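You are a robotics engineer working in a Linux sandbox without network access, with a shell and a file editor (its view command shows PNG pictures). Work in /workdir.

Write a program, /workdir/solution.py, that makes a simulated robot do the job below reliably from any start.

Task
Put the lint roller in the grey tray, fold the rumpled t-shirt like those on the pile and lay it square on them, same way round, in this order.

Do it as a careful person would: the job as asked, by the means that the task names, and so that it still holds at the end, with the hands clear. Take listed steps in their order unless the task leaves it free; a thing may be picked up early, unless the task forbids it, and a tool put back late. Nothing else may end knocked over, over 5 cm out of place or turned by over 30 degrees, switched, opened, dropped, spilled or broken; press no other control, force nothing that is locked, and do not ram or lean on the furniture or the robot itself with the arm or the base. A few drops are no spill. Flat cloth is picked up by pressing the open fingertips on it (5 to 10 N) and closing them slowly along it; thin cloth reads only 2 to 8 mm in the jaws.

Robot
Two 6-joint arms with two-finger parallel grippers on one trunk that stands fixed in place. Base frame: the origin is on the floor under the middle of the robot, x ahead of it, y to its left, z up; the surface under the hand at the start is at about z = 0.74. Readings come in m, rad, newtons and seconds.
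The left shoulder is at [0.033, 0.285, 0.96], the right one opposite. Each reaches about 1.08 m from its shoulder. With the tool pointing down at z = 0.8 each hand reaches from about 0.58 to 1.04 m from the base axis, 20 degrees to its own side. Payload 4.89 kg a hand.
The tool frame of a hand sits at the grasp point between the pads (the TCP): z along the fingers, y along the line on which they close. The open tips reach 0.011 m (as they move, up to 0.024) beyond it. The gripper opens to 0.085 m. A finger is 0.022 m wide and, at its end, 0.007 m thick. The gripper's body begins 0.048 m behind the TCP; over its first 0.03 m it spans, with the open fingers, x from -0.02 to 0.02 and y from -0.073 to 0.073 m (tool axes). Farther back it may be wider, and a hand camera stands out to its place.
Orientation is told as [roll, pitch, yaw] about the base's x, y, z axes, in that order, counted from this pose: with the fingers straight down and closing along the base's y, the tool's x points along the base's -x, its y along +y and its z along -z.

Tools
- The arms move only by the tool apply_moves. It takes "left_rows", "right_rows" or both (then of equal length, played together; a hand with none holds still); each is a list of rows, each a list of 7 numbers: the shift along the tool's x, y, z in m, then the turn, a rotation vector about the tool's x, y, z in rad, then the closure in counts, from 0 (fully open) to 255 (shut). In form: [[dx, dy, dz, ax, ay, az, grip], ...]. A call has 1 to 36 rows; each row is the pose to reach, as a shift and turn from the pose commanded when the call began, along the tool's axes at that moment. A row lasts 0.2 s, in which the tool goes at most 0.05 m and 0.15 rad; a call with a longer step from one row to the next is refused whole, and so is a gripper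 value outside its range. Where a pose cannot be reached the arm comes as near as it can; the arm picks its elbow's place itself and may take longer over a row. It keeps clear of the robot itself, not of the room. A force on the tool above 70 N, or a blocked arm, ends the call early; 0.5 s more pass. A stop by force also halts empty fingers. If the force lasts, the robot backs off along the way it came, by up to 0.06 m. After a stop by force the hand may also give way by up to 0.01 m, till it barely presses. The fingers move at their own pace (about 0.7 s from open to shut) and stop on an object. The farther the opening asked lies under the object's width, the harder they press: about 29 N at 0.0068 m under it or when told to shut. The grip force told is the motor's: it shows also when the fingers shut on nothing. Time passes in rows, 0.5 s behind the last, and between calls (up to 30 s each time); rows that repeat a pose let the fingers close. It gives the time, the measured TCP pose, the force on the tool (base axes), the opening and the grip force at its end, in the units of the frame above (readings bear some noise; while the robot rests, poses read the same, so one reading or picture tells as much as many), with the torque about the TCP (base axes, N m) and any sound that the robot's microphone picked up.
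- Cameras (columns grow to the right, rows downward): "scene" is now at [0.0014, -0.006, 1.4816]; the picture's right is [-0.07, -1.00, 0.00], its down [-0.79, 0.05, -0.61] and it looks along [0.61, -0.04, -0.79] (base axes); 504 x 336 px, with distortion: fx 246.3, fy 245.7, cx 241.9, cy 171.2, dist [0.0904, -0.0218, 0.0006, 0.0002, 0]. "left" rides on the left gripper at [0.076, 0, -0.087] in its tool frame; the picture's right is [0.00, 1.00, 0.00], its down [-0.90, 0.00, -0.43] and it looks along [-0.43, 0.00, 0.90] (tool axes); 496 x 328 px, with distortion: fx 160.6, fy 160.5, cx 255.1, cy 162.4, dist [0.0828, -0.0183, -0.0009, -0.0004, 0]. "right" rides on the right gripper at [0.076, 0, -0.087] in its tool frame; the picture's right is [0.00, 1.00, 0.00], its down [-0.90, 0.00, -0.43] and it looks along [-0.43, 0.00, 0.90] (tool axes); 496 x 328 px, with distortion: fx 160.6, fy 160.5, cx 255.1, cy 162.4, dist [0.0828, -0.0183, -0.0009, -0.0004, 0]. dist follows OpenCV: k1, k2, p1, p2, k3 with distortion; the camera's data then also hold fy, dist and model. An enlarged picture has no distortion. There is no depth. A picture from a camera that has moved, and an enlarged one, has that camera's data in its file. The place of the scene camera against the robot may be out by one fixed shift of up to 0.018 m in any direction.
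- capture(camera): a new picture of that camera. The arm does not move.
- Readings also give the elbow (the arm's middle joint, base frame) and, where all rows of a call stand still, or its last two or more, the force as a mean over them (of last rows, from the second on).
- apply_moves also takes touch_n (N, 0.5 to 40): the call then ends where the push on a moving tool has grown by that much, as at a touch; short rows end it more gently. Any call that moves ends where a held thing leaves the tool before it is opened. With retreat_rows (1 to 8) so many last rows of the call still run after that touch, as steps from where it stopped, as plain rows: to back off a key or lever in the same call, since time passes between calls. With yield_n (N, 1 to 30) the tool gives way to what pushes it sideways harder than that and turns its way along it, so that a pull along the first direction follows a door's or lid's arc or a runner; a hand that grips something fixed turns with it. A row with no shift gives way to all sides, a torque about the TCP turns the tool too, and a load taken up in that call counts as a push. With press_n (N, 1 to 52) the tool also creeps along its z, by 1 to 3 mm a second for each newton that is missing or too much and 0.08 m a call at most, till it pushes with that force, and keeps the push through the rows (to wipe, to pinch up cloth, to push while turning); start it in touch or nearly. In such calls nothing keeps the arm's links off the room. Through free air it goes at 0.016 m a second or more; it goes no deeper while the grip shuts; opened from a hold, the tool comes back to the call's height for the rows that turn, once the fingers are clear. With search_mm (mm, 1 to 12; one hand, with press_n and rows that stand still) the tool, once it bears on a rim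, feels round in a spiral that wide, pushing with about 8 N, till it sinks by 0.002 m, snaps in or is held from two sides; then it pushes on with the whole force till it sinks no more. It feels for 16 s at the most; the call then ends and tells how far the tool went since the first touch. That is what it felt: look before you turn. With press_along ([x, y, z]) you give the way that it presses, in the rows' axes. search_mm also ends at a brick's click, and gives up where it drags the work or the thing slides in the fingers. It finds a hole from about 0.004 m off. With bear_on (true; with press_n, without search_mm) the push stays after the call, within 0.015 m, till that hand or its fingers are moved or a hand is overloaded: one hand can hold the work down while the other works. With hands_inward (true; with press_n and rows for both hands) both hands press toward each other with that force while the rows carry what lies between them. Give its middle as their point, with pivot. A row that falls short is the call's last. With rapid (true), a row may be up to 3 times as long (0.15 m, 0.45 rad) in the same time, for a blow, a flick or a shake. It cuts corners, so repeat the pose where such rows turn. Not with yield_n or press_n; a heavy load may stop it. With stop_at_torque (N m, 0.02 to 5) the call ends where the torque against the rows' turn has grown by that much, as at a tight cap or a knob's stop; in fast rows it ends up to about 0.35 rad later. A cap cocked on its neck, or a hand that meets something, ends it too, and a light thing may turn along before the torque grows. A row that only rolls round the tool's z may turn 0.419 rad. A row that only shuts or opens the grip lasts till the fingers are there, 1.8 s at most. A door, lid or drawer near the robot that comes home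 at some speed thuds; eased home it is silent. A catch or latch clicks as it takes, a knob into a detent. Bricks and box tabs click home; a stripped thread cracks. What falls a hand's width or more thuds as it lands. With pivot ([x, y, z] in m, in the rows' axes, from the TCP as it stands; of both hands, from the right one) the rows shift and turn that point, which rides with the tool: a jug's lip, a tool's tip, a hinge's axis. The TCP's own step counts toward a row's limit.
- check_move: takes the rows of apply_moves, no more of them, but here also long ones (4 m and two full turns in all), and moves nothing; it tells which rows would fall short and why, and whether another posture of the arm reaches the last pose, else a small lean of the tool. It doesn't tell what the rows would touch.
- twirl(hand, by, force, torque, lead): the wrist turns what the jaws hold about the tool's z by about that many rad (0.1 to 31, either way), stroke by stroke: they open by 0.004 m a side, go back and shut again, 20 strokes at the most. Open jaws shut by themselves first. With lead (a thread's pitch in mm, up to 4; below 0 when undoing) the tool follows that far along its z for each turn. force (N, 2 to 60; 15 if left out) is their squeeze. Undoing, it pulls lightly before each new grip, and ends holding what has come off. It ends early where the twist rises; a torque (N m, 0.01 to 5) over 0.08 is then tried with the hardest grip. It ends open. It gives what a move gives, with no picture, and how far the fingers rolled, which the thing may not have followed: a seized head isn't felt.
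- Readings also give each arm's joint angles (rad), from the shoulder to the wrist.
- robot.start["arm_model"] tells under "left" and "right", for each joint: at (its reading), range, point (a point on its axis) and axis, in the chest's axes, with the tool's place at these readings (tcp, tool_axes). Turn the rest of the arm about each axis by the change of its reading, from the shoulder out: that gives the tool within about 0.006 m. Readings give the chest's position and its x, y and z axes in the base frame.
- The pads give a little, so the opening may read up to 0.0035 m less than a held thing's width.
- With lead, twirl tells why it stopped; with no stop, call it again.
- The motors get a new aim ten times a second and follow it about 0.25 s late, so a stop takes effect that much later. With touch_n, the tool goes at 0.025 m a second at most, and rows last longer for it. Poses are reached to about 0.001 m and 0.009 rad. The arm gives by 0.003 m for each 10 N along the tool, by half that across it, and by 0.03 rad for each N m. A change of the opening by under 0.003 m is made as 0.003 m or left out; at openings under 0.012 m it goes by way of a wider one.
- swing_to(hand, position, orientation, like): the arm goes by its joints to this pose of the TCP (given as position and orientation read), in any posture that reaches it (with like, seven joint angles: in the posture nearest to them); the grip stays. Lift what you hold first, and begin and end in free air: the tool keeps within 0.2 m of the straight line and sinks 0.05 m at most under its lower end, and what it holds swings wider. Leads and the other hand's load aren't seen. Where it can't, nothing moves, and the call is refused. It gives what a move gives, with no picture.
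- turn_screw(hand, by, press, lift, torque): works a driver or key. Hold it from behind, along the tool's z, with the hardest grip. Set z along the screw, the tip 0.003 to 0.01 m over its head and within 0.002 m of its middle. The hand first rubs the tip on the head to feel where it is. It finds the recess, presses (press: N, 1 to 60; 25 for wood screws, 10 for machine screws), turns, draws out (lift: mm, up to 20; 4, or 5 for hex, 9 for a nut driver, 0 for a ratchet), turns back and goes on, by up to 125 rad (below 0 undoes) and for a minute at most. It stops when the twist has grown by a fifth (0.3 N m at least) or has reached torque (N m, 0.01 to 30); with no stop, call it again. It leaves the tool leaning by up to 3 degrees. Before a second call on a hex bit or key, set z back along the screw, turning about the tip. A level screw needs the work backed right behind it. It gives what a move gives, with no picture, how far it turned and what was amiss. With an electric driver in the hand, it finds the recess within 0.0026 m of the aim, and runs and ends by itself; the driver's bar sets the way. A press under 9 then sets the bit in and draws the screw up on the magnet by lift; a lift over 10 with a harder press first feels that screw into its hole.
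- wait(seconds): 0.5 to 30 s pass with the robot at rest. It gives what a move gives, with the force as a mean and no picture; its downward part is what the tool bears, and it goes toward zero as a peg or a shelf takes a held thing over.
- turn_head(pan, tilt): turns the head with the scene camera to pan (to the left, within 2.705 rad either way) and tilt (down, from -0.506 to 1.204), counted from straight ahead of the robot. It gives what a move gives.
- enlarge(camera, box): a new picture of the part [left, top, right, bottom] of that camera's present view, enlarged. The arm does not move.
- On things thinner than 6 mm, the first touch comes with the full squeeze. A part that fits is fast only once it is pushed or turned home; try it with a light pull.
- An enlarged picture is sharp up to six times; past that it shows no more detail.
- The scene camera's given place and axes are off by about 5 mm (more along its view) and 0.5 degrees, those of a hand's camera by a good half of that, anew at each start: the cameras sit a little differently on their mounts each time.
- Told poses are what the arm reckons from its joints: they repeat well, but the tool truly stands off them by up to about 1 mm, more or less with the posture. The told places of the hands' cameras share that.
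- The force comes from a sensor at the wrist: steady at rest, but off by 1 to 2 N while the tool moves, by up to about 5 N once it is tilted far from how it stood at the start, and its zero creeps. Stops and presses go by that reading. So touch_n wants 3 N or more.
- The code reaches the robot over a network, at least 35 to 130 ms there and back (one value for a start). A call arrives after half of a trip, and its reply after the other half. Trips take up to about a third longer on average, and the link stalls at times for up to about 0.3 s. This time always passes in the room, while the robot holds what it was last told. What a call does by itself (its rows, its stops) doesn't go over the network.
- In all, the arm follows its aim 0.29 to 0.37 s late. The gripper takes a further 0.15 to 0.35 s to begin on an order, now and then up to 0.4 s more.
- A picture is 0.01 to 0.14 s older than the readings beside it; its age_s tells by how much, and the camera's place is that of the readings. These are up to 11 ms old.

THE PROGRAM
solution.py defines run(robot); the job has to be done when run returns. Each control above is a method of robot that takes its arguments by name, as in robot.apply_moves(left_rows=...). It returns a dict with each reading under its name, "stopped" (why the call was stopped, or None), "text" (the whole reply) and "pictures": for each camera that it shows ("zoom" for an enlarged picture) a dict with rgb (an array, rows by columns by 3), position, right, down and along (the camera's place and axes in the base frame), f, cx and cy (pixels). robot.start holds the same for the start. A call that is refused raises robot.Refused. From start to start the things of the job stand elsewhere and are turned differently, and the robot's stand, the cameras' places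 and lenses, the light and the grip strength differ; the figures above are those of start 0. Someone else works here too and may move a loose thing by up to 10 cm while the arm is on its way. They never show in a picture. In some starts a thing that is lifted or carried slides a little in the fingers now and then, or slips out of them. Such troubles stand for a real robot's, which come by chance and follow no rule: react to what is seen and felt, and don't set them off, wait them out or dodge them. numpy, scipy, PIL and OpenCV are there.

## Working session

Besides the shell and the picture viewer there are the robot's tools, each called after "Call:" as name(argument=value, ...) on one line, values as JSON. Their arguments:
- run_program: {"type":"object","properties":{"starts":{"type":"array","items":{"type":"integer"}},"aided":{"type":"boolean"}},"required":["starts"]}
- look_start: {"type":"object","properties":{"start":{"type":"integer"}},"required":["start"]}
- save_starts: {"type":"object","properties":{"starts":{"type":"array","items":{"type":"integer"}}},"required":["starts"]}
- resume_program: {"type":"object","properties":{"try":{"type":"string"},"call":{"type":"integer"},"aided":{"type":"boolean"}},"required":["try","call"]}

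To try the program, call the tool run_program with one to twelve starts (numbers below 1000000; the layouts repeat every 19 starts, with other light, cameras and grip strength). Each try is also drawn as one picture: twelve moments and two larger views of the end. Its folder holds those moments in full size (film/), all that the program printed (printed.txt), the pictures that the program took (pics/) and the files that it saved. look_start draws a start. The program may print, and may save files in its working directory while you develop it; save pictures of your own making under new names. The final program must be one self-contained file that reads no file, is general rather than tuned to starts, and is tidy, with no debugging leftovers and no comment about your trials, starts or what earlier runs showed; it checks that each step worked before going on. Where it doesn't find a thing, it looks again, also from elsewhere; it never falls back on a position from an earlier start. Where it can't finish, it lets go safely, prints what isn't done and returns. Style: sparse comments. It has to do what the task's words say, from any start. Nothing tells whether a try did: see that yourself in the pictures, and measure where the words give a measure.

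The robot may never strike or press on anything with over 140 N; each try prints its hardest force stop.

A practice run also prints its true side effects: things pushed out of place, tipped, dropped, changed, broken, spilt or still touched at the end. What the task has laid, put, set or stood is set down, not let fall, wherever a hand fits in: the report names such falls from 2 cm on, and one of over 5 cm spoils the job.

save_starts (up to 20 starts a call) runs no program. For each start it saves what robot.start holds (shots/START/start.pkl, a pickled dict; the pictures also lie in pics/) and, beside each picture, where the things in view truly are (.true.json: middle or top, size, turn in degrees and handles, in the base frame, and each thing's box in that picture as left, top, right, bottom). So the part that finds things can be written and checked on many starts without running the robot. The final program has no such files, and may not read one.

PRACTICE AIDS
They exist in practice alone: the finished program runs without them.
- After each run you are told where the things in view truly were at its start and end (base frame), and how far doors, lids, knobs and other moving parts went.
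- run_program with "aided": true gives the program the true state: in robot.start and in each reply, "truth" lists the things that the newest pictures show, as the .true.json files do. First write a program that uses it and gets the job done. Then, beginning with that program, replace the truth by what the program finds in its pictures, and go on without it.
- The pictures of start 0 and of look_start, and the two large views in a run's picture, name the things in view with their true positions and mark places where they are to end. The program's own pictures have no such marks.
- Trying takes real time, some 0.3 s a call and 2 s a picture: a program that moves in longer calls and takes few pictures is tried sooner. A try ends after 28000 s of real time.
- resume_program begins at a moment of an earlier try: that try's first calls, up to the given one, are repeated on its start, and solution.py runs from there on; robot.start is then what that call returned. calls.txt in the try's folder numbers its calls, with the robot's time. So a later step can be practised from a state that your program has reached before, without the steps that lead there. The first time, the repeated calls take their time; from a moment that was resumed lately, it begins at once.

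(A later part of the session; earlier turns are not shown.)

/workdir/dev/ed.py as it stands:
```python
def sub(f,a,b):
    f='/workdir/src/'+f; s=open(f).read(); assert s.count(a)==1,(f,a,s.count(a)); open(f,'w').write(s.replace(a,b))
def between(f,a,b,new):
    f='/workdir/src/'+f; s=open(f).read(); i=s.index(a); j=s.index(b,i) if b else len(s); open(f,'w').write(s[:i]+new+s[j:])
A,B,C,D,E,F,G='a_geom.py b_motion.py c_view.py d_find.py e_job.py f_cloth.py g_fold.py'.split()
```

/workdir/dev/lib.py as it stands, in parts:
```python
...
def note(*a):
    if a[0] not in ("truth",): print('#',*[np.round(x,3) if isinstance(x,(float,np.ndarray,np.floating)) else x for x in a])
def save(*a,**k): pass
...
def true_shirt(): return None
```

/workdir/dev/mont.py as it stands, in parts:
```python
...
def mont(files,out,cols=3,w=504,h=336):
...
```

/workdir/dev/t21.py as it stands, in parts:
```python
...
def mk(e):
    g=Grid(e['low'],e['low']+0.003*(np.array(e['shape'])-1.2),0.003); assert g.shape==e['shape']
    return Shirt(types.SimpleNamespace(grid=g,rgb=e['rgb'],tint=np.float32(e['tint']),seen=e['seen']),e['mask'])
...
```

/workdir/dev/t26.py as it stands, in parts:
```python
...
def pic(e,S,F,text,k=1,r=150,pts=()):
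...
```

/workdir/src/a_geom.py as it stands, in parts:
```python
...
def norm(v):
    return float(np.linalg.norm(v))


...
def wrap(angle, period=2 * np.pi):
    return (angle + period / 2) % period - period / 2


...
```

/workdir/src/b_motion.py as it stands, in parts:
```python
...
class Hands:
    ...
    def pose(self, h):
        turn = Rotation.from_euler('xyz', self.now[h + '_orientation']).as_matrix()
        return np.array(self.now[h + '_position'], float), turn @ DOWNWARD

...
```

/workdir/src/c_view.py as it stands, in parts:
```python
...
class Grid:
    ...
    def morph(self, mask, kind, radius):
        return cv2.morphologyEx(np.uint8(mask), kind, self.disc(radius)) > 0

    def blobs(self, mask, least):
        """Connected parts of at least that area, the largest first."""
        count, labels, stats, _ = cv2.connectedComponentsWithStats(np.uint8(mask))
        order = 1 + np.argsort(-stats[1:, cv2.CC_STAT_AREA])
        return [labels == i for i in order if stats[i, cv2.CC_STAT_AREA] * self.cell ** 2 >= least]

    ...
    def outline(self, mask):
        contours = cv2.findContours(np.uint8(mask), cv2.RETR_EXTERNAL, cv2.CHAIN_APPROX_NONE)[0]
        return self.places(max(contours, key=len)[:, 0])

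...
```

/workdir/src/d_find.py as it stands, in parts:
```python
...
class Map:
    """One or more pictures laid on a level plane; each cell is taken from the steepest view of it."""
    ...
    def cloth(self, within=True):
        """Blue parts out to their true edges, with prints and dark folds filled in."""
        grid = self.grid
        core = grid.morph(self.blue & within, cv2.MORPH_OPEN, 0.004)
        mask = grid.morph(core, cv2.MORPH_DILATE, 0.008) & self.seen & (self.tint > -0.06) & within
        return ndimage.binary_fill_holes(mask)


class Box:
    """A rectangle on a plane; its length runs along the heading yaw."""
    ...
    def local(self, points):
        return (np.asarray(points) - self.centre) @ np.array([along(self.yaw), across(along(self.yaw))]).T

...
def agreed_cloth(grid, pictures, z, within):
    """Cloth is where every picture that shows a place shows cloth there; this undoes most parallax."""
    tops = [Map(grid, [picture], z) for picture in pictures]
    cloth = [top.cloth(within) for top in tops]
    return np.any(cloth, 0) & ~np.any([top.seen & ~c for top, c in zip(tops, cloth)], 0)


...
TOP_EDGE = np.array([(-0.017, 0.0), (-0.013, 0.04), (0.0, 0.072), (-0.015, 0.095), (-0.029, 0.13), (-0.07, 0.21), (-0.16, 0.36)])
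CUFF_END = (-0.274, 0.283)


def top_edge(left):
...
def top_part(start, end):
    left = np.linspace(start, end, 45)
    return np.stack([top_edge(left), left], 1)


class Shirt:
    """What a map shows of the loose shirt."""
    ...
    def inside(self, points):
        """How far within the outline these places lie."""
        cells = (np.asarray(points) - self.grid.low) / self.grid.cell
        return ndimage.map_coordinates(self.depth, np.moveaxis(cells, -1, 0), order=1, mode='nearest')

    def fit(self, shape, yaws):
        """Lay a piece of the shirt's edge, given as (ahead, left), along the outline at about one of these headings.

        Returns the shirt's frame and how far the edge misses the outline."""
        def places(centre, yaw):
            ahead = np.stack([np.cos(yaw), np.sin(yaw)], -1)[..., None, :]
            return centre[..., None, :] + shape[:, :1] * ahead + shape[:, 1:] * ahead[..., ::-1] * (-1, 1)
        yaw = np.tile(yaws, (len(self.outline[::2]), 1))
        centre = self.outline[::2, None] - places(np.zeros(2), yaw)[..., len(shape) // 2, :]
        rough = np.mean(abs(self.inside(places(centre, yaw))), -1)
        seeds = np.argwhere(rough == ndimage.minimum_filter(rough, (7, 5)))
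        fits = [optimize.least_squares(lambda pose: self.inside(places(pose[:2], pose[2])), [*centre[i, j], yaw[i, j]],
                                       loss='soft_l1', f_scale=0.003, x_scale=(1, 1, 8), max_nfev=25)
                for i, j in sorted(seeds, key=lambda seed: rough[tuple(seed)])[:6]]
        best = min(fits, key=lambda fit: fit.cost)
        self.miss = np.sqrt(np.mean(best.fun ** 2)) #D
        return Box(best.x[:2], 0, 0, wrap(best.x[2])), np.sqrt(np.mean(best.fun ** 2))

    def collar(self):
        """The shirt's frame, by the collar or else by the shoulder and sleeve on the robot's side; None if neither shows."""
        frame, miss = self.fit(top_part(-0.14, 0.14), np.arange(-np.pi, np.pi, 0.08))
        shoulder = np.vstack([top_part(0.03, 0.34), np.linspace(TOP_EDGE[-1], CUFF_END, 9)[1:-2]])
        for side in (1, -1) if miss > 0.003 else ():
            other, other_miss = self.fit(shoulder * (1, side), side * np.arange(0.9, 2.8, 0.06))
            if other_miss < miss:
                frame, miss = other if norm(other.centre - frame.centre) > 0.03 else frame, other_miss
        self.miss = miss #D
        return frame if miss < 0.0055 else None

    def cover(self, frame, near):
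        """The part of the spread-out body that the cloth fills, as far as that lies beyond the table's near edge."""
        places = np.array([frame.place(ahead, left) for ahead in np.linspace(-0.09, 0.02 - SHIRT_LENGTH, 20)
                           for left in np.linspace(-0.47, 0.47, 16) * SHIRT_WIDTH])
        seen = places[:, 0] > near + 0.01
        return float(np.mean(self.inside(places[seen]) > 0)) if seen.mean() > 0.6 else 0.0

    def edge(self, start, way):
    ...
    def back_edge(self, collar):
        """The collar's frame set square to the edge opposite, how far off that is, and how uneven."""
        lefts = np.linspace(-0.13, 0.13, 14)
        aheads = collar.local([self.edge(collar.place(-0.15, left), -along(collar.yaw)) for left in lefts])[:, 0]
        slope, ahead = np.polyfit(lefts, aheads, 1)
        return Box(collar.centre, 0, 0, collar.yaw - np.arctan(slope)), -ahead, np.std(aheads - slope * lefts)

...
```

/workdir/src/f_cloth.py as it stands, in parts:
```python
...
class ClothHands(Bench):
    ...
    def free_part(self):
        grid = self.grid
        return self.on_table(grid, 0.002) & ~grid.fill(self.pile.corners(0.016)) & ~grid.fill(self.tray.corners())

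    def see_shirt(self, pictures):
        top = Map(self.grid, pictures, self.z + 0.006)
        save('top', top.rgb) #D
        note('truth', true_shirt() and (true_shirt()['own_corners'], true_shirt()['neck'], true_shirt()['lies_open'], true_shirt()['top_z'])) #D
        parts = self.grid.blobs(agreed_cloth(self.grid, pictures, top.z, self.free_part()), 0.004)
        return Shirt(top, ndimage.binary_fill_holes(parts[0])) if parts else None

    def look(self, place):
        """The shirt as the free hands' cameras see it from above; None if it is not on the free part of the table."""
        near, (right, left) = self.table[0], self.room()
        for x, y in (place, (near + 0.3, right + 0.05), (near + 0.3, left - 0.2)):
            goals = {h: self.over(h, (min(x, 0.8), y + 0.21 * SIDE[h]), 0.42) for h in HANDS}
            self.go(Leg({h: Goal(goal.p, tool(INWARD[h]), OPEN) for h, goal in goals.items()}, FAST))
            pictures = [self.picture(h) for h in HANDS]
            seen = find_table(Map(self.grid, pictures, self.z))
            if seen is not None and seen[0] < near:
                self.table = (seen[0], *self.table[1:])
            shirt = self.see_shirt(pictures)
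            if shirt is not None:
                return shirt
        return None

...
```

```bash
cd /workdir && for s in 574 578 586 582 580 581 583 588; do echo == $s; grep -E "^# (open|halved|laid|turn |state)" runs/022_start$s/log.txt | cut -c1-220; done
```

```text
== 574
# state None [0.014 False] False 0
# state [[0.658 0.263] 135.2 0.550] [0.001 True] False 0
# halved [0.658 0.263] [135.2 180.8] 0.396 0.003 [0.000 0.000] [-0.105 0.161]
# turn 0.200 [-0.014 0.004] [-0.021 -0.006]
# state [[0.623 0.243] 138.3 0.581] [0.003 True] False 0
# halved [0.623 0.243] [138.3 182.4] 0.410 0.005 [0.000 0.000] [-0.108 0.160]
# turn 0.200 [-0.015 0.003] [-0.007 -0.015]
# state [[0.768 0.360] 90.82 0.866] [0.004 False] False 1
# turn 0.280 [-0.008 0.014] [0.068 -0.009]
# state None [0.006 True] True 2
# state [[0.633 -0.222] -137.9 0.613] [0.002 False] False 0
# turn 0.280 [-0.014 -0.003] [-0.012 0.017]
# state [[0.630 -0.214] -138.4 0.609] [0.001 False] False 0
# turn 0.280 [-0.010 -0.002] [-0.018 0.009]
# state [[0.724 -0.363] -90.51 0.878] [0.002 True] True 1
# halved [0.724 -0.363] [-90.51 -92.44] 0.632 0.010 [0.242 0.151] [-0.196 0.027]
# turn 0.200 [-0.003 -0.005] [0.131 -0.024]
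# state [[0.774 -0.339] -91.7 0.903] [0.002 False] False 2
# turn 0.280 [0.000 0.000] [0.019 -0.011]
# state [[0.733 -0.361] -90.33 0.931] [0.004 True] True 3
# halved [0.733 -0.361] [-90.33 -91.76] 0.642 0.002 [0.235 0.203] [-0.188 0.014]
# open [0.242 -0.215] [-0.188 0.012] [-0.637 -0.644 -0.639]
# state [[0.601 -0.015] -87.05 0.475] [0.005 True] False 3
# halved [0.601 -0.015] [-87.05 -91.22] 0.352 0.002 [0.220 0.265] [-0.189 0.005]
# laid [0.006 -0.001] 0.354 0.276 0.829 edges [0.009 0.004] proud 0.005 0.013 collar -0.001 print [0.000 0.002] 71.56
# laid [0.006 -0.000] 0.354 0.276 0.781 edges [0.009 0.004] proud 0.005 0.013 collar -0.001 print [-0.001 0.001] 72.04
== 578
# state None [0.013 False] False 0
# state [[0.555 0.195] 139.3 0.625] [0.002 True] False 0
# halved [0.555 0.195] [139.3 181.3] 0.445 0.002 [0.000 0.000] [-0.120 0.153]
# turn 0.200 [-0.016 0.003] [-0.016 -0.012]
# state [[0.704 0.318] 88.75 0.903] [0.002 False] False 1
# turn 0.280 [-0.003 0.005] [0.046 0.008]
# state [[0.660 0.311] 94.16 0.947] [0.005 True] True 2
# halved [0.660 0.311] [94.16 88.94] 0.652 0.003 [0.208 0.264] [-0.182 0.021]
# open [0.238 -0.222] [-0.180 0.034] [-0.660 -0.654 -0.635]
# state [[0.585 -0.063] -91.82 0.481] [0.001 True] False 2
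# halved [0.585 -0.063] [-91.82 -89.88] 0.353 0.002 [0.258 0.222] [-0.182 0.054]
# laid [-0.001 -0.004] 0.355 0.282 -1.031 edges [0.004 0.010] proud 0.008 0.017 collar -0.007 print [-0.006 0.046] 73.4
# laid [-0.001 -0.004] 0.356 0.283 -1.236 edges [0.005 0.011] proud 0.007 0.017 collar -0.005 print [-0.006 0.046] 74.32
== 586
# state None [0.015 False] False 0
# state [[0.775 0.284] 123.7 0.356] [0.002 False] False 0
# turn 0.280 [-0.004 0.002] [0.015 0.025]
# state [[0.711 0.345] 95.23 0.828] [0.004 False] True 1
# turn 0.280 [-0.005 0.007] [0.076 0.096]
# state [[0.711 0.305] 94.64 0.847] [0.004 True] True 2
# halved [0.711 0.305] [94.64 93.11] 0.595 0.003 [0.196 0.222] [-0.183 0.033]
# open [0.236 -0.226] [-0.182 0.036] [-0.573 -0.598 -0.582]
# state [[0.593 -0.019] -90.19 0.497] [0.002 True] False 2
# halved [0.593 -0.019] [-90.19 -89.67] 0.355 0.001 [0.249 0.232] [-0.196 0.040]
# laid [-0.008 0.003] 0.351 0.275 -1.149 edges [0.010 0.007] proud 0.006 0.018 collar -0.003 print [-0.023 0.041] 71.24
# laid [-0.008 0.002] 0.351 0.275 -0.985 edges [0.011 0.006] proud 0.006 0.018 collar -0.003 print [-0.022 0.041] 71.4
== 582
# state None [0.013 False] False 0
# state [[0.626 -0.268] -137.7 0.628] [0.003 True] False 0
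# halved [0.626 -0.268] [-137.7 -178.1] 0.458 0.002 [0.000 0.000] [-0.168 -0.104]
# turn 0.200 [-0.016 -0.003] [0.041 -0.050]
# state [[0.750 -0.332] -94.31 0.875] [0.003 False] False 1
# turn 0.280 [-0.001 -0.002] [0.043 -0.024]
# state [[0.686 0.247] -90.32 0.000] [0.005 True] True 2
# halved [0.686 0.247] [-90.32 -90.32] 0.150 0.000 [0.000 0.000] [0.431 0.071]
# state [[0.683 0.163] 137.5 0.588] [0.003 True] False 0
# halved [0.683 0.163] [137.5 182.5] 0.418 0.006 [0.000 0.000] [-0.116 0.148]
# turn 0.200 [-0.013 0.003] [-0.010 0.028]
# state [[0.755 0.262] 87.41 0.900] [0.002 False] False 1
# turn 0.280 [-0.001 0.003] [0.079 -0.020]
# state [[0.691 0.303] 90.73 1.000] [0.005 True] True 2
# halved [0.691 0.303] [90.73 89.03] 0.659 0.002 [0.220 0.264] [-0.187 0.025]
# open [0.239 -0.246] [-0.186 0.032] [-0.664 -0.660 -0.655]
# state [[0.781 -0.037] -76.13 0.400] [0.005 True] False 2
# halved [0.781 -0.037] [-76.13 -90.47] 0.335 0.001 [0.096 0.392] [-0.167 -0.118]
# turn 0.200 [-0.010 -0.035] [0.003 -0.276]
# state [[0.639 -0.283] -136.9 0.625] [0.002 False] False 0
# turn 0.280 [0.003 0.001] [0.037 -0.018]
# state [[0.725 -0.398] -95.07 0.938] [0.002 True] True 1
# halved [0.725 -0.398] [-95.07 -98.32] 0.656 0.003 [0.182 0.228] [-0.201 0.008]
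# open [0.220 -0.240] [-0.199 0.025] [-0.599 -0.658 -0.637]
# state [[0.629 -0.055] -89.2 0.463] [0.003 True] False 1
# halved [0.629 -0.055] [-89.2 -90.79] 0.350 0.001 [0.237 0.238] [-0.204 0.033]
# laid [-0.001 0.000] 0.350 0.284 -0.386 edges [-0.000 0.005] proud 0.006 0.011 collar 0.002 print [-0.030 0.035] 70.16
# laid [-0.001 -0.000] 0.351 0.285 -0.046 edges [-0.000 0.006] proud 0.006 0.011 collar 0.002 print [-0.031 0.034] 72.12
== 580
# state None [0.012 False] False 0
# state [[0.755 0.284] 124.4 0.400] [0.001 True] False 0
# halved [0.755 0.284] [124.4 181] 0.310 0.016 [0.000 0.000] [-0.038 0.184]
# turn 0.200 [-0.005 0.003] [0.027 0.044]
# state [[0.747 0.318] 98.83 0.678] [0.003 False] False 1
# turn 0.280 [-0.004 0.005] [0.028 0.182]
# state [[0.681 0.282] 133 0.519] [0.002 True] False 0
# halved [0.681 0.282] [133 183.4] 0.376 0.006 [0.000 0.000] [-0.084 0.166]
# turn 0.200 [-0.019 0.006] [-0.030 -0.002]
# state [[0.750 0.345] 89.71 0.872] [0.002 False] False 1
# turn 0.280 [-0.004 0.007] [0.045 0.016]
# state None [0.006 True] True 2
# state [[0.916 -0.231] 176.6 0.000] [0.005 False] False 0
# state [[0.602 0.211] 137.8 0.597] [0.002 False] False 0
# turn 0.280 [-0.003 0.001] [0.002 0.011]
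# state [[0.706 0.347] 92.67 0.806] [0.003 True] True 1
# halved [0.706 0.347] [92.67 85.04] 0.563 0.009 [0.087 0.319] [-0.181 0.013]
# turn 0.200 [-0.004 0.006] [0.118 0.095]
# state [[0.761 0.340] 91.99 0.859] [0.003 False] False 2
# turn 0.280 [-0.004 0.007] [0.023 0.006]
# state [[0.869 0.343] 77.43 0.816] [0.004 True] True 3
# halved [0.869 0.343] [77.43 119] 0.601 0.104 [0.000 0.000] [-0.044 0.246]
# turn 0.200 [-0.011 0.034] [0.010 -0.035]
# state None [0.006 False] False 4
# state [[0.958 -0.125] -1.785 0.405] [0.005 False] False 0
== 581
# state None [0.014 False] False 0
# state [[0.748 0.169] 133.4 0.487] [0.003 False] False 0
# turn 0.280 [-0.021 0.006] [-0.029 0.016]
# state [[0.717 0.237] 93.16 0.791] [0.003 False] True 1
# turn 0.280 [-0.006 0.009] [0.084 0.119]
# state [[0.731 0.175] 101.7 0.762] [0.004 True] True 2
# halved [0.731 0.175] [101.7 108] 0.561 0.008 [0.211 0.116] [-0.161 0.062]
# turn 0.200 [-0.013 0.015] [-0.003 0.130]
# state [[0.813 0.210] 96.47 0.769] [0.002 False] False 3
# turn 0.280 [-0.007 0.009] [0.089 0.010]
# state [[0.509 -0.123] 3.969 0.000] [0.005 True] True 4
# halved [0.509 -0.123] [3.969 3.969] 0.150 0.000 [0.000 0.000] [0.197 0.209]
# state [[0.672 -0.293] -139.3 0.609] [0.002 False] False 0
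# turn 0.280 [-0.017 -0.003] [-0.010 -0.003]
# state [[0.709 -0.400] -92.29 0.897] [0.003 True] True 1
# halved [0.709 -0.400] [-92.29 -97.57] 0.631 0.002 [0.191 0.224] [-0.183 0.022]
# turn 0.200 [-0.004 -0.006] [0.083 -0.024]
# state [[0.811 -0.393] -91.91 0.884] [0.002 False] False 2
# turn 0.280 [-0.006 -0.010] [0.028 -0.018]
# state [[0.888 -0.377] -77.83 0.787] [0.005 True] True 3
# halved [0.888 -0.377] [-77.83 -120.9] 0.598 0.101 [0.000 0.000] [-0.068 -0.195]
# turn 0.200 [-0.005 -0.016] [0.070 0.029]
# state [[0.982 -0.400] -77.96 0.744] [0.004 False] False 4
# turn 0.280 [-0.001 -0.002] [-0.010 -0.037]
# state [[0.917 0.198] 69.64 0.778] [0.005 True] True 5
# halved [0.917 0.198] [69.64 110.3] 0.570 0.096 [0.000 0.000] [-0.352 0.302]
# state [[0.721 -0.341] -132.3 0.566] [0.001 False] False 0
# turn 0.280 [-0.002 -0.001] [-0.004 -0.013]
# state [[0.715 -0.402] -91.84 0.881] [0.002 True] True 1
# halved [0.715 -0.402] [-91.84 -97.12] 0.628 0.003 [0.188 0.194] [-0.179 0.018]
# turn 0.200 [-0.007 -0.011] [0.119 -0.029]
# state [[0.806 -0.370] -96.54 0.787] [0.002 False] False 2
# turn 0.280 [-0.005 -0.007] [-0.007 -0.057]
# state [[0.877 -0.393] -78.35 0.759] [0.005 True] True 3
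# halved [0.877 -0.393] [-78.35 -86.34] 0.606 0.005 [0.126 0.305] [-0.160 -0.117]
# turn 0.200 [-0.010 -0.029] [0.041 -0.010]
== 583
# state None [0.012 False] False 0
# state [[0.695 0.163] 131.8 0.600] [0.002 True] False 0
# halved [0.695 0.163] [131.8 180.7] 0.454 0.003 [0.000 0.000] [-0.092 0.147]
# turn 0.200 [-0.021 0.007] [0.024 0.014]
# state [[0.794 0.264] 91.7 0.900] [0.003 False] False 1
# turn 0.280 [-0.012 0.020] [0.042 0.003]
# state [[0.875 0.252] 80.3 0.791] [0.005 True] True 2
# halved [0.875 0.252] [80.3 120.2] 0.602 0.106 [0.000 0.000] [-0.046 0.240]
# turn 0.200 [-0.012 0.034] [-0.027 -0.016]
# state None [0.006 False] False 3
# state None [0.006 False] False 0
# state [[0.694 -0.308] -128.7 0.584] [0.002 False] False 0
# turn 0.280 [0.000 0.000] [0.073 -0.038]
# state [[0.728 -0.404] -93.34 0.875] [0.003 True] True 1
# halved [0.728 -0.404] [-93.34 -95.16] 0.630 0.002 [0.206 0.201] [-0.180 0.021]
# turn 0.200 [-0.007 -0.011] [0.073 -0.033]
# state [[0.812 -0.366] -92 0.869] [0.003 False] False 2
# turn 0.280 [0.002 0.003] [0.056 0.002]
# state [[0.878 -0.365] -78.45 0.791] [0.003 True] True 3
# halved [0.878 -0.365] [-78.45 -91.81] 0.624 0.003 [0.094 0.342] [-0.157 -0.129]
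# turn 0.200 [-0.011 -0.033] [0.051 0.007]
# state [[0.940 -0.399] -82.33 0.778] [0.002 False] False 4
# turn 0.280 [-0.000 -0.001] [0.013 -0.001]
# state [[0.900 -0.375] -76.52 0.794] [0.005 True] True 5
# halved [0.900 -0.375] [-76.52 -117.3] 0.596 0.104 [0.000 0.000] [-0.061 -0.193]
== 588
# state None [0.015 False] False 0
# state None [0.006 False] False 0
# state [[0.715 0.245] 130.3 0.588] [0.001 True] False 0
# halved [0.715 0.245] [130.3 179.8] 0.440 0.005 [0.000 0.000] [-0.092 0.141]
# turn 0.200 [-0.009 0.003] [0.036 0.011]
# state [[0.789 0.354] 92.49 0.894] [0.002 False] False 1
# turn 0.280 [-0.009 0.014] [0.052 0.003]
# state [[0.557 0.321] 110.9 0.904] [0.005 True] True 2
# halved [0.557 0.321] [110.9 92.8] 0.662 0.001 [0.012 0.029] [-0.159 -0.129]
# open [0.208 -0.294] [-0.198 -0.052] [-0.571 -0.688 -0.609]
# state None [0.006 True] False 2
# state [[0.680 -0.220] -135.4 0.572] [0.002 True] False 0
# halved [0.680 -0.220] [-135.4 -181.3] 0.433 0.001 [0.000 0.000] [-0.139 -0.092]
# turn 0.200 [-0.008 -0.002] [0.007 -0.041]
# state [[0.823 -0.327] -90.6 0.762] [0.002 False] False 1
# turn 0.280 [-0.001 -0.001] [0.103 -0.067]
# state [[0.869 0.284] 83.43 0.725] [0.002 True] True 2
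# halved [0.869 0.284] [83.43 93.91] 0.585 0.009 [0.304 0.056] [-0.412 0.135]
# turn 0.200 [-0.013 0.031] [-0.129 0.165]
# state [[0.736 -0.312] -103.2 0.847] [0.003 False] False 3
# turn 0.280 [-0.002 -0.002] [0.040 -0.051]
# state [[0.713 0.332] 89.99 0.869] [0.005 True] True 4
# halved [0.713 0.332] [89.99 83.38] 0.643 0.006 [0.100 0.243] [-0.464 -0.095]
# open [0.257 -0.264] [-0.472 -0.037] [-0.633 -0.638 -0.594]
# state [[0.588 0.373] 93.42 0.453] [0.005 False] False 4
# turn 0.200 [0.030 -0.046] [0.053 0.336]
# state [[0.713 0.286] 128.6 0.613] [0.004 True] False 0
# halved [0.713 0.286] [128.6 179.8] 0.449 0.004 [0.000 0.000] [-0.096 0.154]
# turn 0.200 [-0.014 0.006] [0.049 0.019]
# state [[0.793 0.346] 91.43 0.916] [0.002 False] False 1
# turn 0.280 [-0.004 0.006] [0.058 0.007]
# state [[0.899 0.340] 71.57 0.847] [0.005 True] True 2
# halved [0.899 0.340] [71.57 116.8] 0.631 0.109 [0.000 0.000] [-0.045 0.253]
# open [0.329 -0.201] [-0.232 0.110] [-0.619 -0.709 -0.548]
# state None [0.006 True] False 2
```

```bash
cd /workdir && cat > dev/t28.py <<'EOF'
exec(open('/workdir/dev/t26.py').read().split("if __name__=='__main__':")[0])
import re
def mk2(e,key):
    e=dict(e,mask=e[key]); return mk(e)
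for e in D:
    if not re.match(sys.argv[1],e['last']): continue
    row=[e['name'],e['last']]
    Fs=[]
    for key in ('sure','mask'):
        S=mk2(e,key); F=S.collar(); Fs.append(F)
        if F is None: row.append('| none %.1f'%(1e3*S.miss)+' '*30); continue
        d=F.local(e['truth']['neck'][:2]) if e['truth'] else (9,9)
        fr,L,un=S.back_edge(F)
        row.append('| m%.1f n%4.0f,%4.0f yaw%5.0f c%.2f L%.3f dy%4.0f'%(1e3*S.miss,1e3*d[0],1e3*d[1],np.degrees(F.yaw),S.cover(F,e['near']),L,np.degrees(fr.yaw-F.yaw)))
    if all(Fs): row.append('shift %s'%np.round(1e3*Fs[1].local(Fs[0].centre)))
    if Fs[1] and S.printed: row.append('pr %s'%np.round(1e3*Fs[1].local(S.print_at)))
    print(*row)
EOF
python3 dev/t28.py 'turn0.28|halve'
```

```text
572/263 turn0.28 | none 6.1                               | m5.2 n 238,-292 yaw  -89 c0.00 L0.150 dy   0
574/182 turn0.28 | none 6.0                               | m4.1 n -24,   1 yaw   91 c0.95 L0.668 dy  -2 pr [-183.   43.]
574/229 turn0.28! | m1.2 n  -5,   1 yaw -139 c0.61 L0.431 dy -42 | m1.5 n  -5,   1 yaw -139 c0.61 L0.431 dy -42 shift [-0. -0.]
574/250 turn0.28 | m2.0 n  -5,   1 yaw  -90 c0.88 L0.632 dy  -1 | m1.5 n  -9,  -6 yaw  -90 c0.90 L0.640 dy  -4 shift [-4. -6.] pr [-198.   27.]
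574/287 turn0.28 | m3.3 n  -7,  -0 yaw  -90 c0.93 L0.642 dy  -2 | m1.9 n -10,  -3 yaw  -90 c0.96 L0.651 dy  -1 shift [-3. -3.] pr [-190.   13.]
574/305 halve | m4.7 n  -9,   5 yaw  -87 c0.47 L0.352 dy  -4 | m3.9 n -12,   0 yaw  -86 c0.48 L0.354 dy  -5 shift [-2. -5.] pr [-190.   17.]
576/209 turn0.28 | m3.5 n  -8,   6 yaw  -95 c0.87 L0.629 dy  -0 | m1.6 n -21,  -2 yaw  -95 c0.91 L0.652 dy   1 shift [-13.  -8.] pr [-196.   24.]
576/248 turn0.28 | none 5.6                               | none 6.4                              
576/371 turn0.28 | m1.8 n  -5,   5 yaw  -92 c0.88 L0.632 dy  -4 | m1.3 n -19,  -1 yaw  -91 c0.91 L0.652 dy  -5 shift [-13.  -7.] pr [-191.   27.]
578/133 turn0.28 | m4.7 n -20,  -4 yaw   94 c0.94 L0.654 dy  -5 | m4.7 n -20,  -4 yaw   94 c0.94 L0.654 dy  -5 shift [0. 0.] pr [-181.   42.]
578/158 halve | m1.3 n -15,  -4 yaw  -92 c0.48 L0.353 dy   2 | m1.3 n -15,  -4 yaw  -92 c0.48 L0.353 dy   2 shift [0. 0.] pr [-184.   49.]
579/124 turn0.28 | m5.3 n 237, 114 yaw -166 c0.00 L0.150 dy   0 | none 5.8                              
579/270 turn0.28 | none 5.8                               | m3.7 n -24,   4 yaw  -86 c0.92 L0.652 dy   3 pr [-182.   23.]
579/339 turn0.28 | m4.5 n -18,   3 yaw -115 c0.85 L0.628 dy   4 | m2.3 n -24,   2 yaw -114 c0.86 L0.640 dy   7 shift [-7. -1.] pr [-190.   28.]
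580/161 turn0.28 | none 5.6                               | m4.5 n -21,  -6 yaw   90 c0.97 L0.664 dy   2 pr [-179.   40.]
580/276 turn0.28 | m2.6 n  -3,   1 yaw   93 c0.81 L0.563 dy  -7 | m1.1 n -19,  -5 yaw   93 c0.83 L0.587 dy  -6 shift [-16.  -6.] pr [-193.   30.]
580/313 turn0.28 | m4.1 n -28, 153 yaw   77 c0.82 L0.601 dy  42 | m2.5 n -21,  -5 yaw   92 c0.97 L0.669 dy  -0 shift [ -34. -161.] pr [-185.   39.]
581/101 turn0.28 | m3.4 n  -3,   1 yaw   93 c0.79 L0.566 dy  -4 | m1.2 n -18,  -3 yaw   93 c0.82 L0.583 dy  -5 shift [-15.  -4.]
581/115 turn0.28 | m4.5 n  -9,  -1 yaw  102 c0.76 L0.562 dy   7 | m2.0 n -24,  -4 yaw  102 c0.81 L0.587 dy   9 shift [-15.  -3.] pr [-183.   46.]
581/149 turn0.28 | none 5.5                               | m2.9 n -20,  -6 yaw   91 c0.98 L0.672 dy  -2 pr [-188.   44.]
581/206 turn0.28 | m3.1 n  -2,   7 yaw  -92 c0.90 L0.631 dy  -5 | m1.3 n -16,  -2 yaw  -93 c0.94 L0.660 dy  -4 shift [-14.  -9.] pr [-195.   28.]
581/245 turn0.28 | m5.3 n -32,-157 yaw  -77 c0.80 L0.600 dy -43 | m3.6 n -17,   1 yaw  -90 c0.93 L0.650 dy  -3 shift [-21. 161.] pr [-179.   28.]
581/285 turn0.28 | m5.0 n-596, -29 yaw   70 c0.78 L0.570 dy  41 | m5.0 n-611, -35 yaw   70 c0.81 L0.594 dy  42 shift [-15. -11.] pr [-479.   -8.]
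581/339 turn0.28 | m2.2 n  -1,   8 yaw  -92 c0.88 L0.628 dy  -5 | m1.1 n -15,  -0 yaw  -93 c0.93 L0.657 dy  -5 shift [-14.  -8.] pr [-191.   22.]
581/377 turn0.28 | m5.0 n -20,-147 yaw  -78 c0.77 L0.607 dy  -8 | m2.8 n -17,   2 yaw  -92 c0.89 L0.636 dy   6 shift [-31. 150.] pr [-180.   19.]
582/130 turn0.28 | m5.0 n 596,  36 yaw  -90 c0.00 L0.150 dy   0 | m3.9 n -24,   3 yaw  -93 c0.94 L0.643 dy   7 shift [-617.  -64.] pr [-189.   16.]
582/206 turn0.28 | m5.0 n -14,  -8 yaw   90 c0.99 L0.658 dy  -1 | m2.9 n -18,  -7 yaw   91 c1.00 L0.679 dy  -1 shift [-4.  0.] pr [-190.   32.]
582/233 halve | none 5.5                               | m2.8 n -21,   2 yaw  -90 c0.49 L0.352 dy   0 pr [-195.   27.]
582/327 turn0.28 | m2.1 n -19,   1 yaw  -95 c0.93 L0.656 dy  -4 | m1.6 n -21,   4 yaw  -94 c0.94 L0.667 dy  -4 shift [-2.  2.] pr [-201.   27.]
582/344 halve | m3.4 n -17,  12 yaw  -89 c0.46 L0.351 dy  -2 | m4.5 n -21,   3 yaw  -91 c0.48 L0.354 dy  -1 shift [-4. -8.] pr [-207.   25.]
583/176 turn0.28 | m5.0 n -15, 147 yaw   80 c0.79 L0.601 dy  40 | m3.4 n -19,  -5 yaw   94 c0.95 L0.673 dy  -4 shift [ -39. -151.] pr [-186.   44.]
583/292 turn0.28 | m3.6 n  -9,   2 yaw  -93 c0.88 L0.630 dy  -2 | m2.3 n -23,  -1 yaw  -94 c0.94 L0.663 dy  -1 shift [-14.  -3.] pr [-194.   20.]
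583/327 turn0.28 | m3.1 n -25,-148 yaw  -78 c0.79 L0.624 dy -14 | m2.1 n -24,   2 yaw  -92 c0.97 L0.663 dy   1 shift [-36. 151.] pr [-191.   19.]
583/370 turn0.28 | none 5.9                               | m4.2 n -21,   4 yaw  -91 c0.93 L0.656 dy   3 pr [-168.   25.]
586/91 turn0.28 | m3.6 n  -2,   2 yaw   95 c0.84 L0.609 dy  -3 | m1.3 n -12,   4 yaw   95 c0.86 L0.619 dy  -3 shift [-11.   2.]
586/106 turn0.28 | m4.1 n  -5,  -4 yaw   95 c0.84 L0.594 dy  -2 | m2.2 n -15,  -3 yaw   97 c0.86 L0.604 dy  -2 shift [-10.   1.] pr [-190.   46.]
586/130 halve | m1.7 n -17,  -1 yaw  -90 c0.50 L0.356 dy   0 | m1.3 n -18,  -3 yaw  -90 c0.50 L0.358 dy  -1 shift [-1. -2.] pr [-197.   39.]
588/147 turn0.28 | m5.2 n -34,-170 yaw  111 c0.91 L0.662 dy -18 | m1.9 n -15,  -3 yaw   94 c0.96 L0.672 dy   0 shift [-31. 169.] pr [-193.   44.]
588/162 halve | none 5.9                               | m4.0 n -21,  -3 yaw   57 c0.51 L0.368 dy  34 pr [-215.    9.]
588/237 turn0.28 | m2.5 n-596,  73 yaw   84 c0.72 L0.585 dy  10 | m1.8 n -24,   0 yaw  -93 c0.88 L0.603 dy   2 shift [-616.  101.] pr [-190.   22.]
588/276 turn0.28 | m4.3 n-642,  -9 yaw   90 c0.87 L0.643 dy  -6 | m1.5 n -23,   4 yaw  -96 c0.90 L0.654 dy  -3 shift [-660.  -73.] pr [-195.   18.]
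588/298 halve | m5.0 n-318,-104 yaw   94 c0.46 L0.348 dy  -8 | none 5.8                              
588/369 turn0.28 | m4.8 n -29, 159 yaw   73 c0.84 L0.661 dy  17 | m2.6 n -16,  -5 yaw   89 c0.99 L0.675 dy   2 shift [ -31. -166.] pr [-191.   30.]
588/385 halve | none 5.6                               | m5.2 n -56,  23 yaw  -68 c0.46 L0.366 dy -23 pr [-230.   23.]
191/178 halve | m3.9 n -10,  10 yaw  -92 c0.45 L0.343 dy   0 | m4.0 n -15,   4 yaw  -92 c0.49 L0.355 dy   1 shift [-5. -7.] pr [-211.   31.]
191/200 halve! | m4.6 n-378,-150 yaw  -62 c0.67 L0.257 dy -54 | m5.2 n-374,-144 yaw  -62 c0.69 L0.291 dy -63 shift [3. 8.] pr [-344.  -74.]
192/102 turn0.28 | m4.4 n -11,   8 yaw  -88 c0.87 L0.628 dy   4 | m2.1 n -17,   2 yaw  -88 c0.89 L0.640 dy   2 shift [-6. -6.] pr [-194.   24.]
192/135 halve!!!!!!!!!!!!!!!!!! | none 6.5                               | m5.1 n -82,  -3 yaw  177 c0.16 L0.207 dy   3
193/166 halve | m1.6 n -11,   9 yaw  -88 c0.50 L0.365 dy  -2 | m1.4 n -16,  -3 yaw  -88 c0.50 L0.370 dy  -2 shift [ -5. -12.] pr [-202.   17.]
195/139 halve | m1.6 n -15,  -3 yaw  -89 c0.49 L0.365 dy   1 | m1.4 n -15,  -3 yaw  -89 c0.49 L0.366 dy   1 shift [-0.  0.] pr [-192.   37.]
197/130 halve | m1.9 n -11,  -2 yaw  -88 c0.48 L0.353 dy   0 | m2.6 n -14,  -5 yaw  -89 c0.49 L0.356 dy   1 shift [-3. -2.] pr [-196.   34.]
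199/144 turn0.28 | m4.9 n -22,-136 yaw  -74 c0.80 L0.631 dy -15 | m4.9 n -22,-136 yaw  -74 c0.81 L0.637 dy -13 shift [0. 0.] pr [-172.  -85.]
199/208 turn0.28 | m4.0 n -15,   9 yaw  -82 c0.82 L0.604 dy  13 | m4.2 n -16,   9 yaw  -82 c0.83 L0.613 dy  16 shift [-0.  0.] pr [-180.   37.]
205/117 turn0.28 | m2.6 n -13,  -1 yaw   89 c0.99 L0.664 dy   4 | m1.7 n -15,  -8 yaw   90 c1.00 L0.666 dy   3 shift [-3. -7.] pr [-191.   39.]
205/130 halve | m2.4 n  -9,  -0 yaw   87 c0.49 L0.352 dy   0 | m3.4 n -31, 124 yaw   70 c0.43 L0.351 dy  17 shift [-22. 127.] pr [-225.  107.]
205/156 halve! | none 19.2                               | none 15.4                              
205/169 halve! | none 19.0                               | none 15.3                              
207/125 turn0.28! | m2.3 n  -8,   1 yaw   94 c0.84 L0.636 dy   1 | m1.2 n -17,  -3 yaw   94 c0.89 L0.653 dy  -3 shift [-9. -4.]
207/137 turn0.28! | m2.5 n  -8,   1 yaw   94 c0.84 L0.631 dy   2 | m1.2 n -17,  -2 yaw   94 c0.88 L0.650 dy  -2 shift [-9. -3.]
207/158 turn0.28 | m4.6 n -10,  -7 yaw   93 c0.96 L0.653 dy  -3 | m1.9 n -19,  -4 yaw   93 c0.96 L0.672 dy  -4 shift [-9.  2.] pr [-190.   36.]
207/172 halve | m3.4 n  -8,   6 yaw  -89 c0.47 L0.353 dy  -2 | m1.4 n -20,   3 yaw  -90 c0.50 L0.365 dy  -1 shift [-11.  -3.] pr [-205.   30.]
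```

```bash
cd /workdir && mkdir -p old && cat > /tmp/e1.py <<'EOF'
exec(open('/workdir/dev/ed.py').read())
sub(D,"CUFF_END = (-0.274, 0.283)\n","CUFF_END = (-0.274, 0.283)\nPRINT_AT, PRINT_AREA = np.array([(-0.19, 0.03)]), 0.007\n")
between(D,"    def fit(self, shape, yaws):","    def cover(self","""    def fit(self, shape, yaws):
        \"\"\"Lay a piece of the shirt's edge, given as (ahead, left), along the outline at about one of these headings.

        Returns the shirt's frame and how far the edge misses the outline; a misplaced print counts as a miss too.\"\"\"
        def places(points, centre, yaw):
            ahead = np.stack([np.cos(yaw), np.sin(yaw)], -1)[..., None, :]
            return centre[..., None, :] + points[:, :1] * ahead + points[:, 1:] * ahead[..., ::-1] * (-1, 1)

        def doubt(centre, yaw):
            if not self.printed:
                return 0.0
            off = np.linalg.norm(places(PRINT_AT, centre, yaw)[..., 0, :] - self.print_at, axis=-1)
            return 0.06 * np.maximum(off - 0.035 - 0.15 * max(1 - self.print_area / PRINT_AREA, 0), 0)

        def refined(seed):
            fit = optimize.least_squares(lambda pose: self.inside(places(shape, pose[:2], pose[2])), seed,
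                                         loss='soft_l1', f_scale=0.003, x_scale=(1, 1, 8), max_nfev=25)
            return Box(fit.x[:2], 0, 0, wrap(fit.x[2])), np.sqrt(np.mean(fit.fun ** 2)) + doubt(fit.x[:2], fit.x[2])
        yaw = np.tile(yaws, (len(self.outline[::2]), 1))
        centre = self.outline[::2, None] - places(shape, np.zeros(2), yaw)[..., len(shape) // 2, :]
        rough = np.mean(abs(self.inside(places(shape, centre, yaw))), -1) + doubt(centre, yaw)
        seeds = sorted(map(tuple, np.argwhere(rough == ndimage.minimum_filter(rough, (7, 5)))), key=rough.__getitem__)
        return min((refined([*centre[seed], yaw[seed]]) for seed in seeds[:6]), key=lambda found: found[1])

    def collar(self):
        \"\"\"The shirt's frame, by the collar or else by the shoulder and sleeve on the robot's side; None if neither shows.\"\"\"
        frame, miss = self.fit(top_part(-0.14, 0.14), np.arange(-np.pi, np.pi, 0.08))
        shoulder = np.vstack([top_part(0.03, 0.34), np.linspace(TOP_EDGE[-1], CUFF_END, 9)[1:-2]])
        for side in (1, -1) if miss > 0.003 else ():
            other, other_miss = self.fit(shoulder * (1, side), side * np.arange(0.9, 2.8, 0.06))
            if other_miss < miss:
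                frame, miss = other if norm(other.centre - frame.centre) > 0.03 else frame, other_miss
        self.miss = miss #D
        return frame if miss < MOST(self) else None

""")
EOF
python3 /tmp/e1.py && cat > dev/t29.py <<'EOF'
exec(open('/workdir/dev/t26.py').read().split("if __name__=='__main__':")[0])
MOST=lambda s: 1
rows=[]
for e in D:
    S=mk(e); F=S.collar()
    if not e['truth']: continue
    d=F.local(e['truth']['neck'][:2])+(.018,0); c=S.cover(F,e['near'])
    rows.append((norm(d)<.03,S.print_area>.005,S.miss,e['name'],e['last'],'n%4.0f,%4.0f yaw%5.0f c%.2f pa%.0f'%(*1e3*d,np.degrees(F.yaw),c,1e4*S.print_area),S.printed and np.round(1e3*F.local(S.print_at))))
for r in sorted(rows,key=lambda r:r[:3]):
    if (r[0] and r[2]>.003) or (not r[0] and r[2]<.0075): print(r[0],r[1],'%.1f'%(1e3*r[2]),*r[3:])
print(len(rows),sum(r[0] for r in rows))
EOF
python3 dev/t29.py
```

```text
False False 4.2 583/233 shake n -23,-147 yaw  146 c0.53 pa0 False
False False 4.5 579/320 shake n-596, 100 yaw  108 c0.54 pa0 False
False False 4.5 576/91 shake n  59,-162 yaw  177 c0.00 pa0 False
False False 4.6 579/190 shake n-308, -30 yaw -156 c0.64 pa0 False
False False 4.7 196/75 shake n -81,-272 yaw  151 c0.42 pa0 False
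False False 5.0 572/247 shake n -35,-166 yaw  161 c0.46 pa0 False
False False 5.1 196/117 shake n -28,-155 yaw  143 c0.42 pa37 [-204.  -27.]
False False 5.1 192/135 halve!!!!!!!!!!!!!!!!!! n -64,  -3 yaw  177 c0.16 pa0 False
False False 5.2 572/263 turn0.28 n 256,-292 yaw  -89 c0.00 pa0 False
False False 5.2 576/309 shake n  87, 229 yaw  -23 c0.00 pa0 False
False False 5.3 580/219 shake n  41, 109 yaw  178 c0.00 pa0 False
False False 5.4 572/158 shake! n-112,  10 yaw  113 c0.11 pa2 False
False False 5.4 588/67 shake n-178,-110 yaw   -1 c0.23 pa0 False
False False 5.6 199/80 shake n -21, 149 yaw   12 c0.17 pa10 False
False False 5.7 190/137 shake n -28, 496 yaw  172 c0.00 pa0 False
False False 5.7 192/187 shake! n -41, 201 yaw  176 c0.10 pa0 False
False False 5.8 588/298 halve n-305,-103 yaw   95 c0.48 pa0 False
False False 5.8 196/153 shake! n -87, -34 yaw  -73 c0.11 pa0 False
False False 5.9 572/351 shake n-336,   7 yaw -171 c0.65 pa0 False
False False 6.3 580/372 shake n-589,-263 yaw -119 c0.39 pa0 False
False False 6.5 571/89 shake n-248,-239 yaw   92 c0.74 pa0 False
False False 7.1 204/100 shake! n-152,  82 yaw   90 c0.15 pa5 False
False False 7.4 193/71 shake! n -95, -81 yaw  -52 c0.10 pa0 False
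False True 5.4 588/385 halve n -38,  23 yaw  -68 c0.46 pa69 [-230.   23.]
False True 5.6 191/200 halve! n-110,  27 yaw -151 c0.54 pa154 [-198.   58.]
True False 3.0 579/413 turn0.2 n   1,   1 yaw   92 c0.91 pa0 False
True False 3.3 583/351 turn0.2 n -11,  13 yaw  -81 c0.78 pa0 False
True False 3.3 202/159 turn0.2 n  -1,  -3 yaw   88 c0.74 pa0 False
True False 3.9 202/98 turn0.2 n  -4,  -3 yaw   88 c0.93 pa0 False
True False 4.5 581/267 turn0.2 n  -2,  -4 yaw  -77 c0.76 pa0 False
True False 4.6 580/335 turn0.2 n -12,   0 yaw   81 c0.78 pa0 False
True False 5.2 583/199 turn0.2 n -10,  -5 yaw   79 c0.79 pa0 False
True True 3.4 583/176 turn0.28 n  -1,  -5 yaw   94 c0.95 pa70 [-186.   44.]
True True 3.6 581/245 turn0.28 n   1,   1 yaw  -90 c0.93 pa73 [-179.   28.]
True True 3.7 579/270 turn0.28 n  -6,   4 yaw  -86 c0.92 pa75 [-182.   23.]
True True 3.9 574/305 halve n   6,   0 yaw  -86 c0.48 pa75 [-190.   17.]
True True 3.9 582/130 turn0.28 n  -6,   3 yaw  -93 c0.94 pa75 [-189.   16.]
True True 4.0 191/178 halve n   3,   4 yaw  -92 c0.49 pa70 [-211.   31.]
True True 4.0 588/162 halve n  -3,  -3 yaw   57 c0.51 pa75 [-215.    9.]
True True 4.1 574/182 turn0.28 n  -6,   1 yaw   91 c0.95 pa71 [-183.   43.]
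True True 4.2 199/208 turn0.28 n   2,   9 yaw  -82 c0.83 pa69 [-180.   37.]
True True 4.2 583/370 turn0.28 n  -3,   4 yaw  -91 c0.93 pa59 [-168.   25.]
True True 4.4 205/130 halve n   6,  -7 yaw   88 c0.49 pa69 [-202.   39.]
True True 4.5 580/161 turn0.28 n  -3,  -6 yaw   90 c0.97 pa66 [-179.   40.]
True True 4.5 582/344 halve n  -3,   3 yaw  -91 c0.48 pa66 [-207.   25.]
True True 4.7 578/133 turn0.28 n  -2,  -4 yaw   94 c0.94 pa63 [-181.   42.]
True True 5.4 199/144 turn0.28 n   0,   8 yaw  -80 c0.89 pa70 [-172.   44.]
True True 5.4 581/285 turn0.28 n  -0,  13 yaw  -92 c0.87 pa62 [-153.   28.]
True True 7.2 576/248 turn0.28 n -22,   9 yaw  -92 c0.90 pa66 [-174.   12.]
166 132
```

```bash
cd /workdir && cat > /tmp/e2.py <<'EOF'
exec(open('/workdir/dev/ed.py').read())
sub(D,"return frame if miss < MOST(self) else None","return frame if miss < (0.0075 if self.print_area > 0.7 * PRINT_AREA else 0.004) else None")
between(F,"    def see_shirt(self, pictures):","    def look(self","""    def see_shirt(self, pictures):
        \"\"\"The steepest views give the outline; where the views agree tells it from what only stands over the table.\"\"\"
        grid, free = self.grid, self.free_part()
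        top = Map(grid, pictures, self.z + 0.006)
        save('top', top.rgb) #D
        note('truth', true_shirt() and (true_shirt()['own_corners'], true_shirt()['neck'], true_shirt()['lies_open'], true_shirt()['top_z'])) #D
        parts = grid.blobs(agreed_cloth(grid, pictures, top.z, free), 0.004)
        if not parts:
            return None
        sure = ndimage.binary_fill_holes(parts[0])
        sharp = grid.blobs(top.cloth(free) & grid.morph(sure, cv2.MORPH_DILATE, 0.025) | sure, 0.004)[0]
        return Shirt(top, ndimage.binary_fill_holes(sharp), sure)

""")
EOF
python3 /tmp/e2.py; cat > dev/t30.py <<'EOF'
exec(open('/workdir/dev/t26.py').read().split("if __name__=='__main__':")[0])
import re; ims=[]
for e in D:
    if not re.match(sys.argv[1],e['name']) : continue
    S=mk(e); F=S.collar(); m=S.miss
    t='%.1f'%(1e3*m)
    if F: t+=' c%.2f'%S.cover(F,e['near'])
    im=pic(e,S,F,t,1,170); ims.append(im)
print(len(ims)); mont(ims[:30],'v/m.png',6,320,272)
EOF
python3 dev/t30.py '576|579|572'
```

```text
28
```

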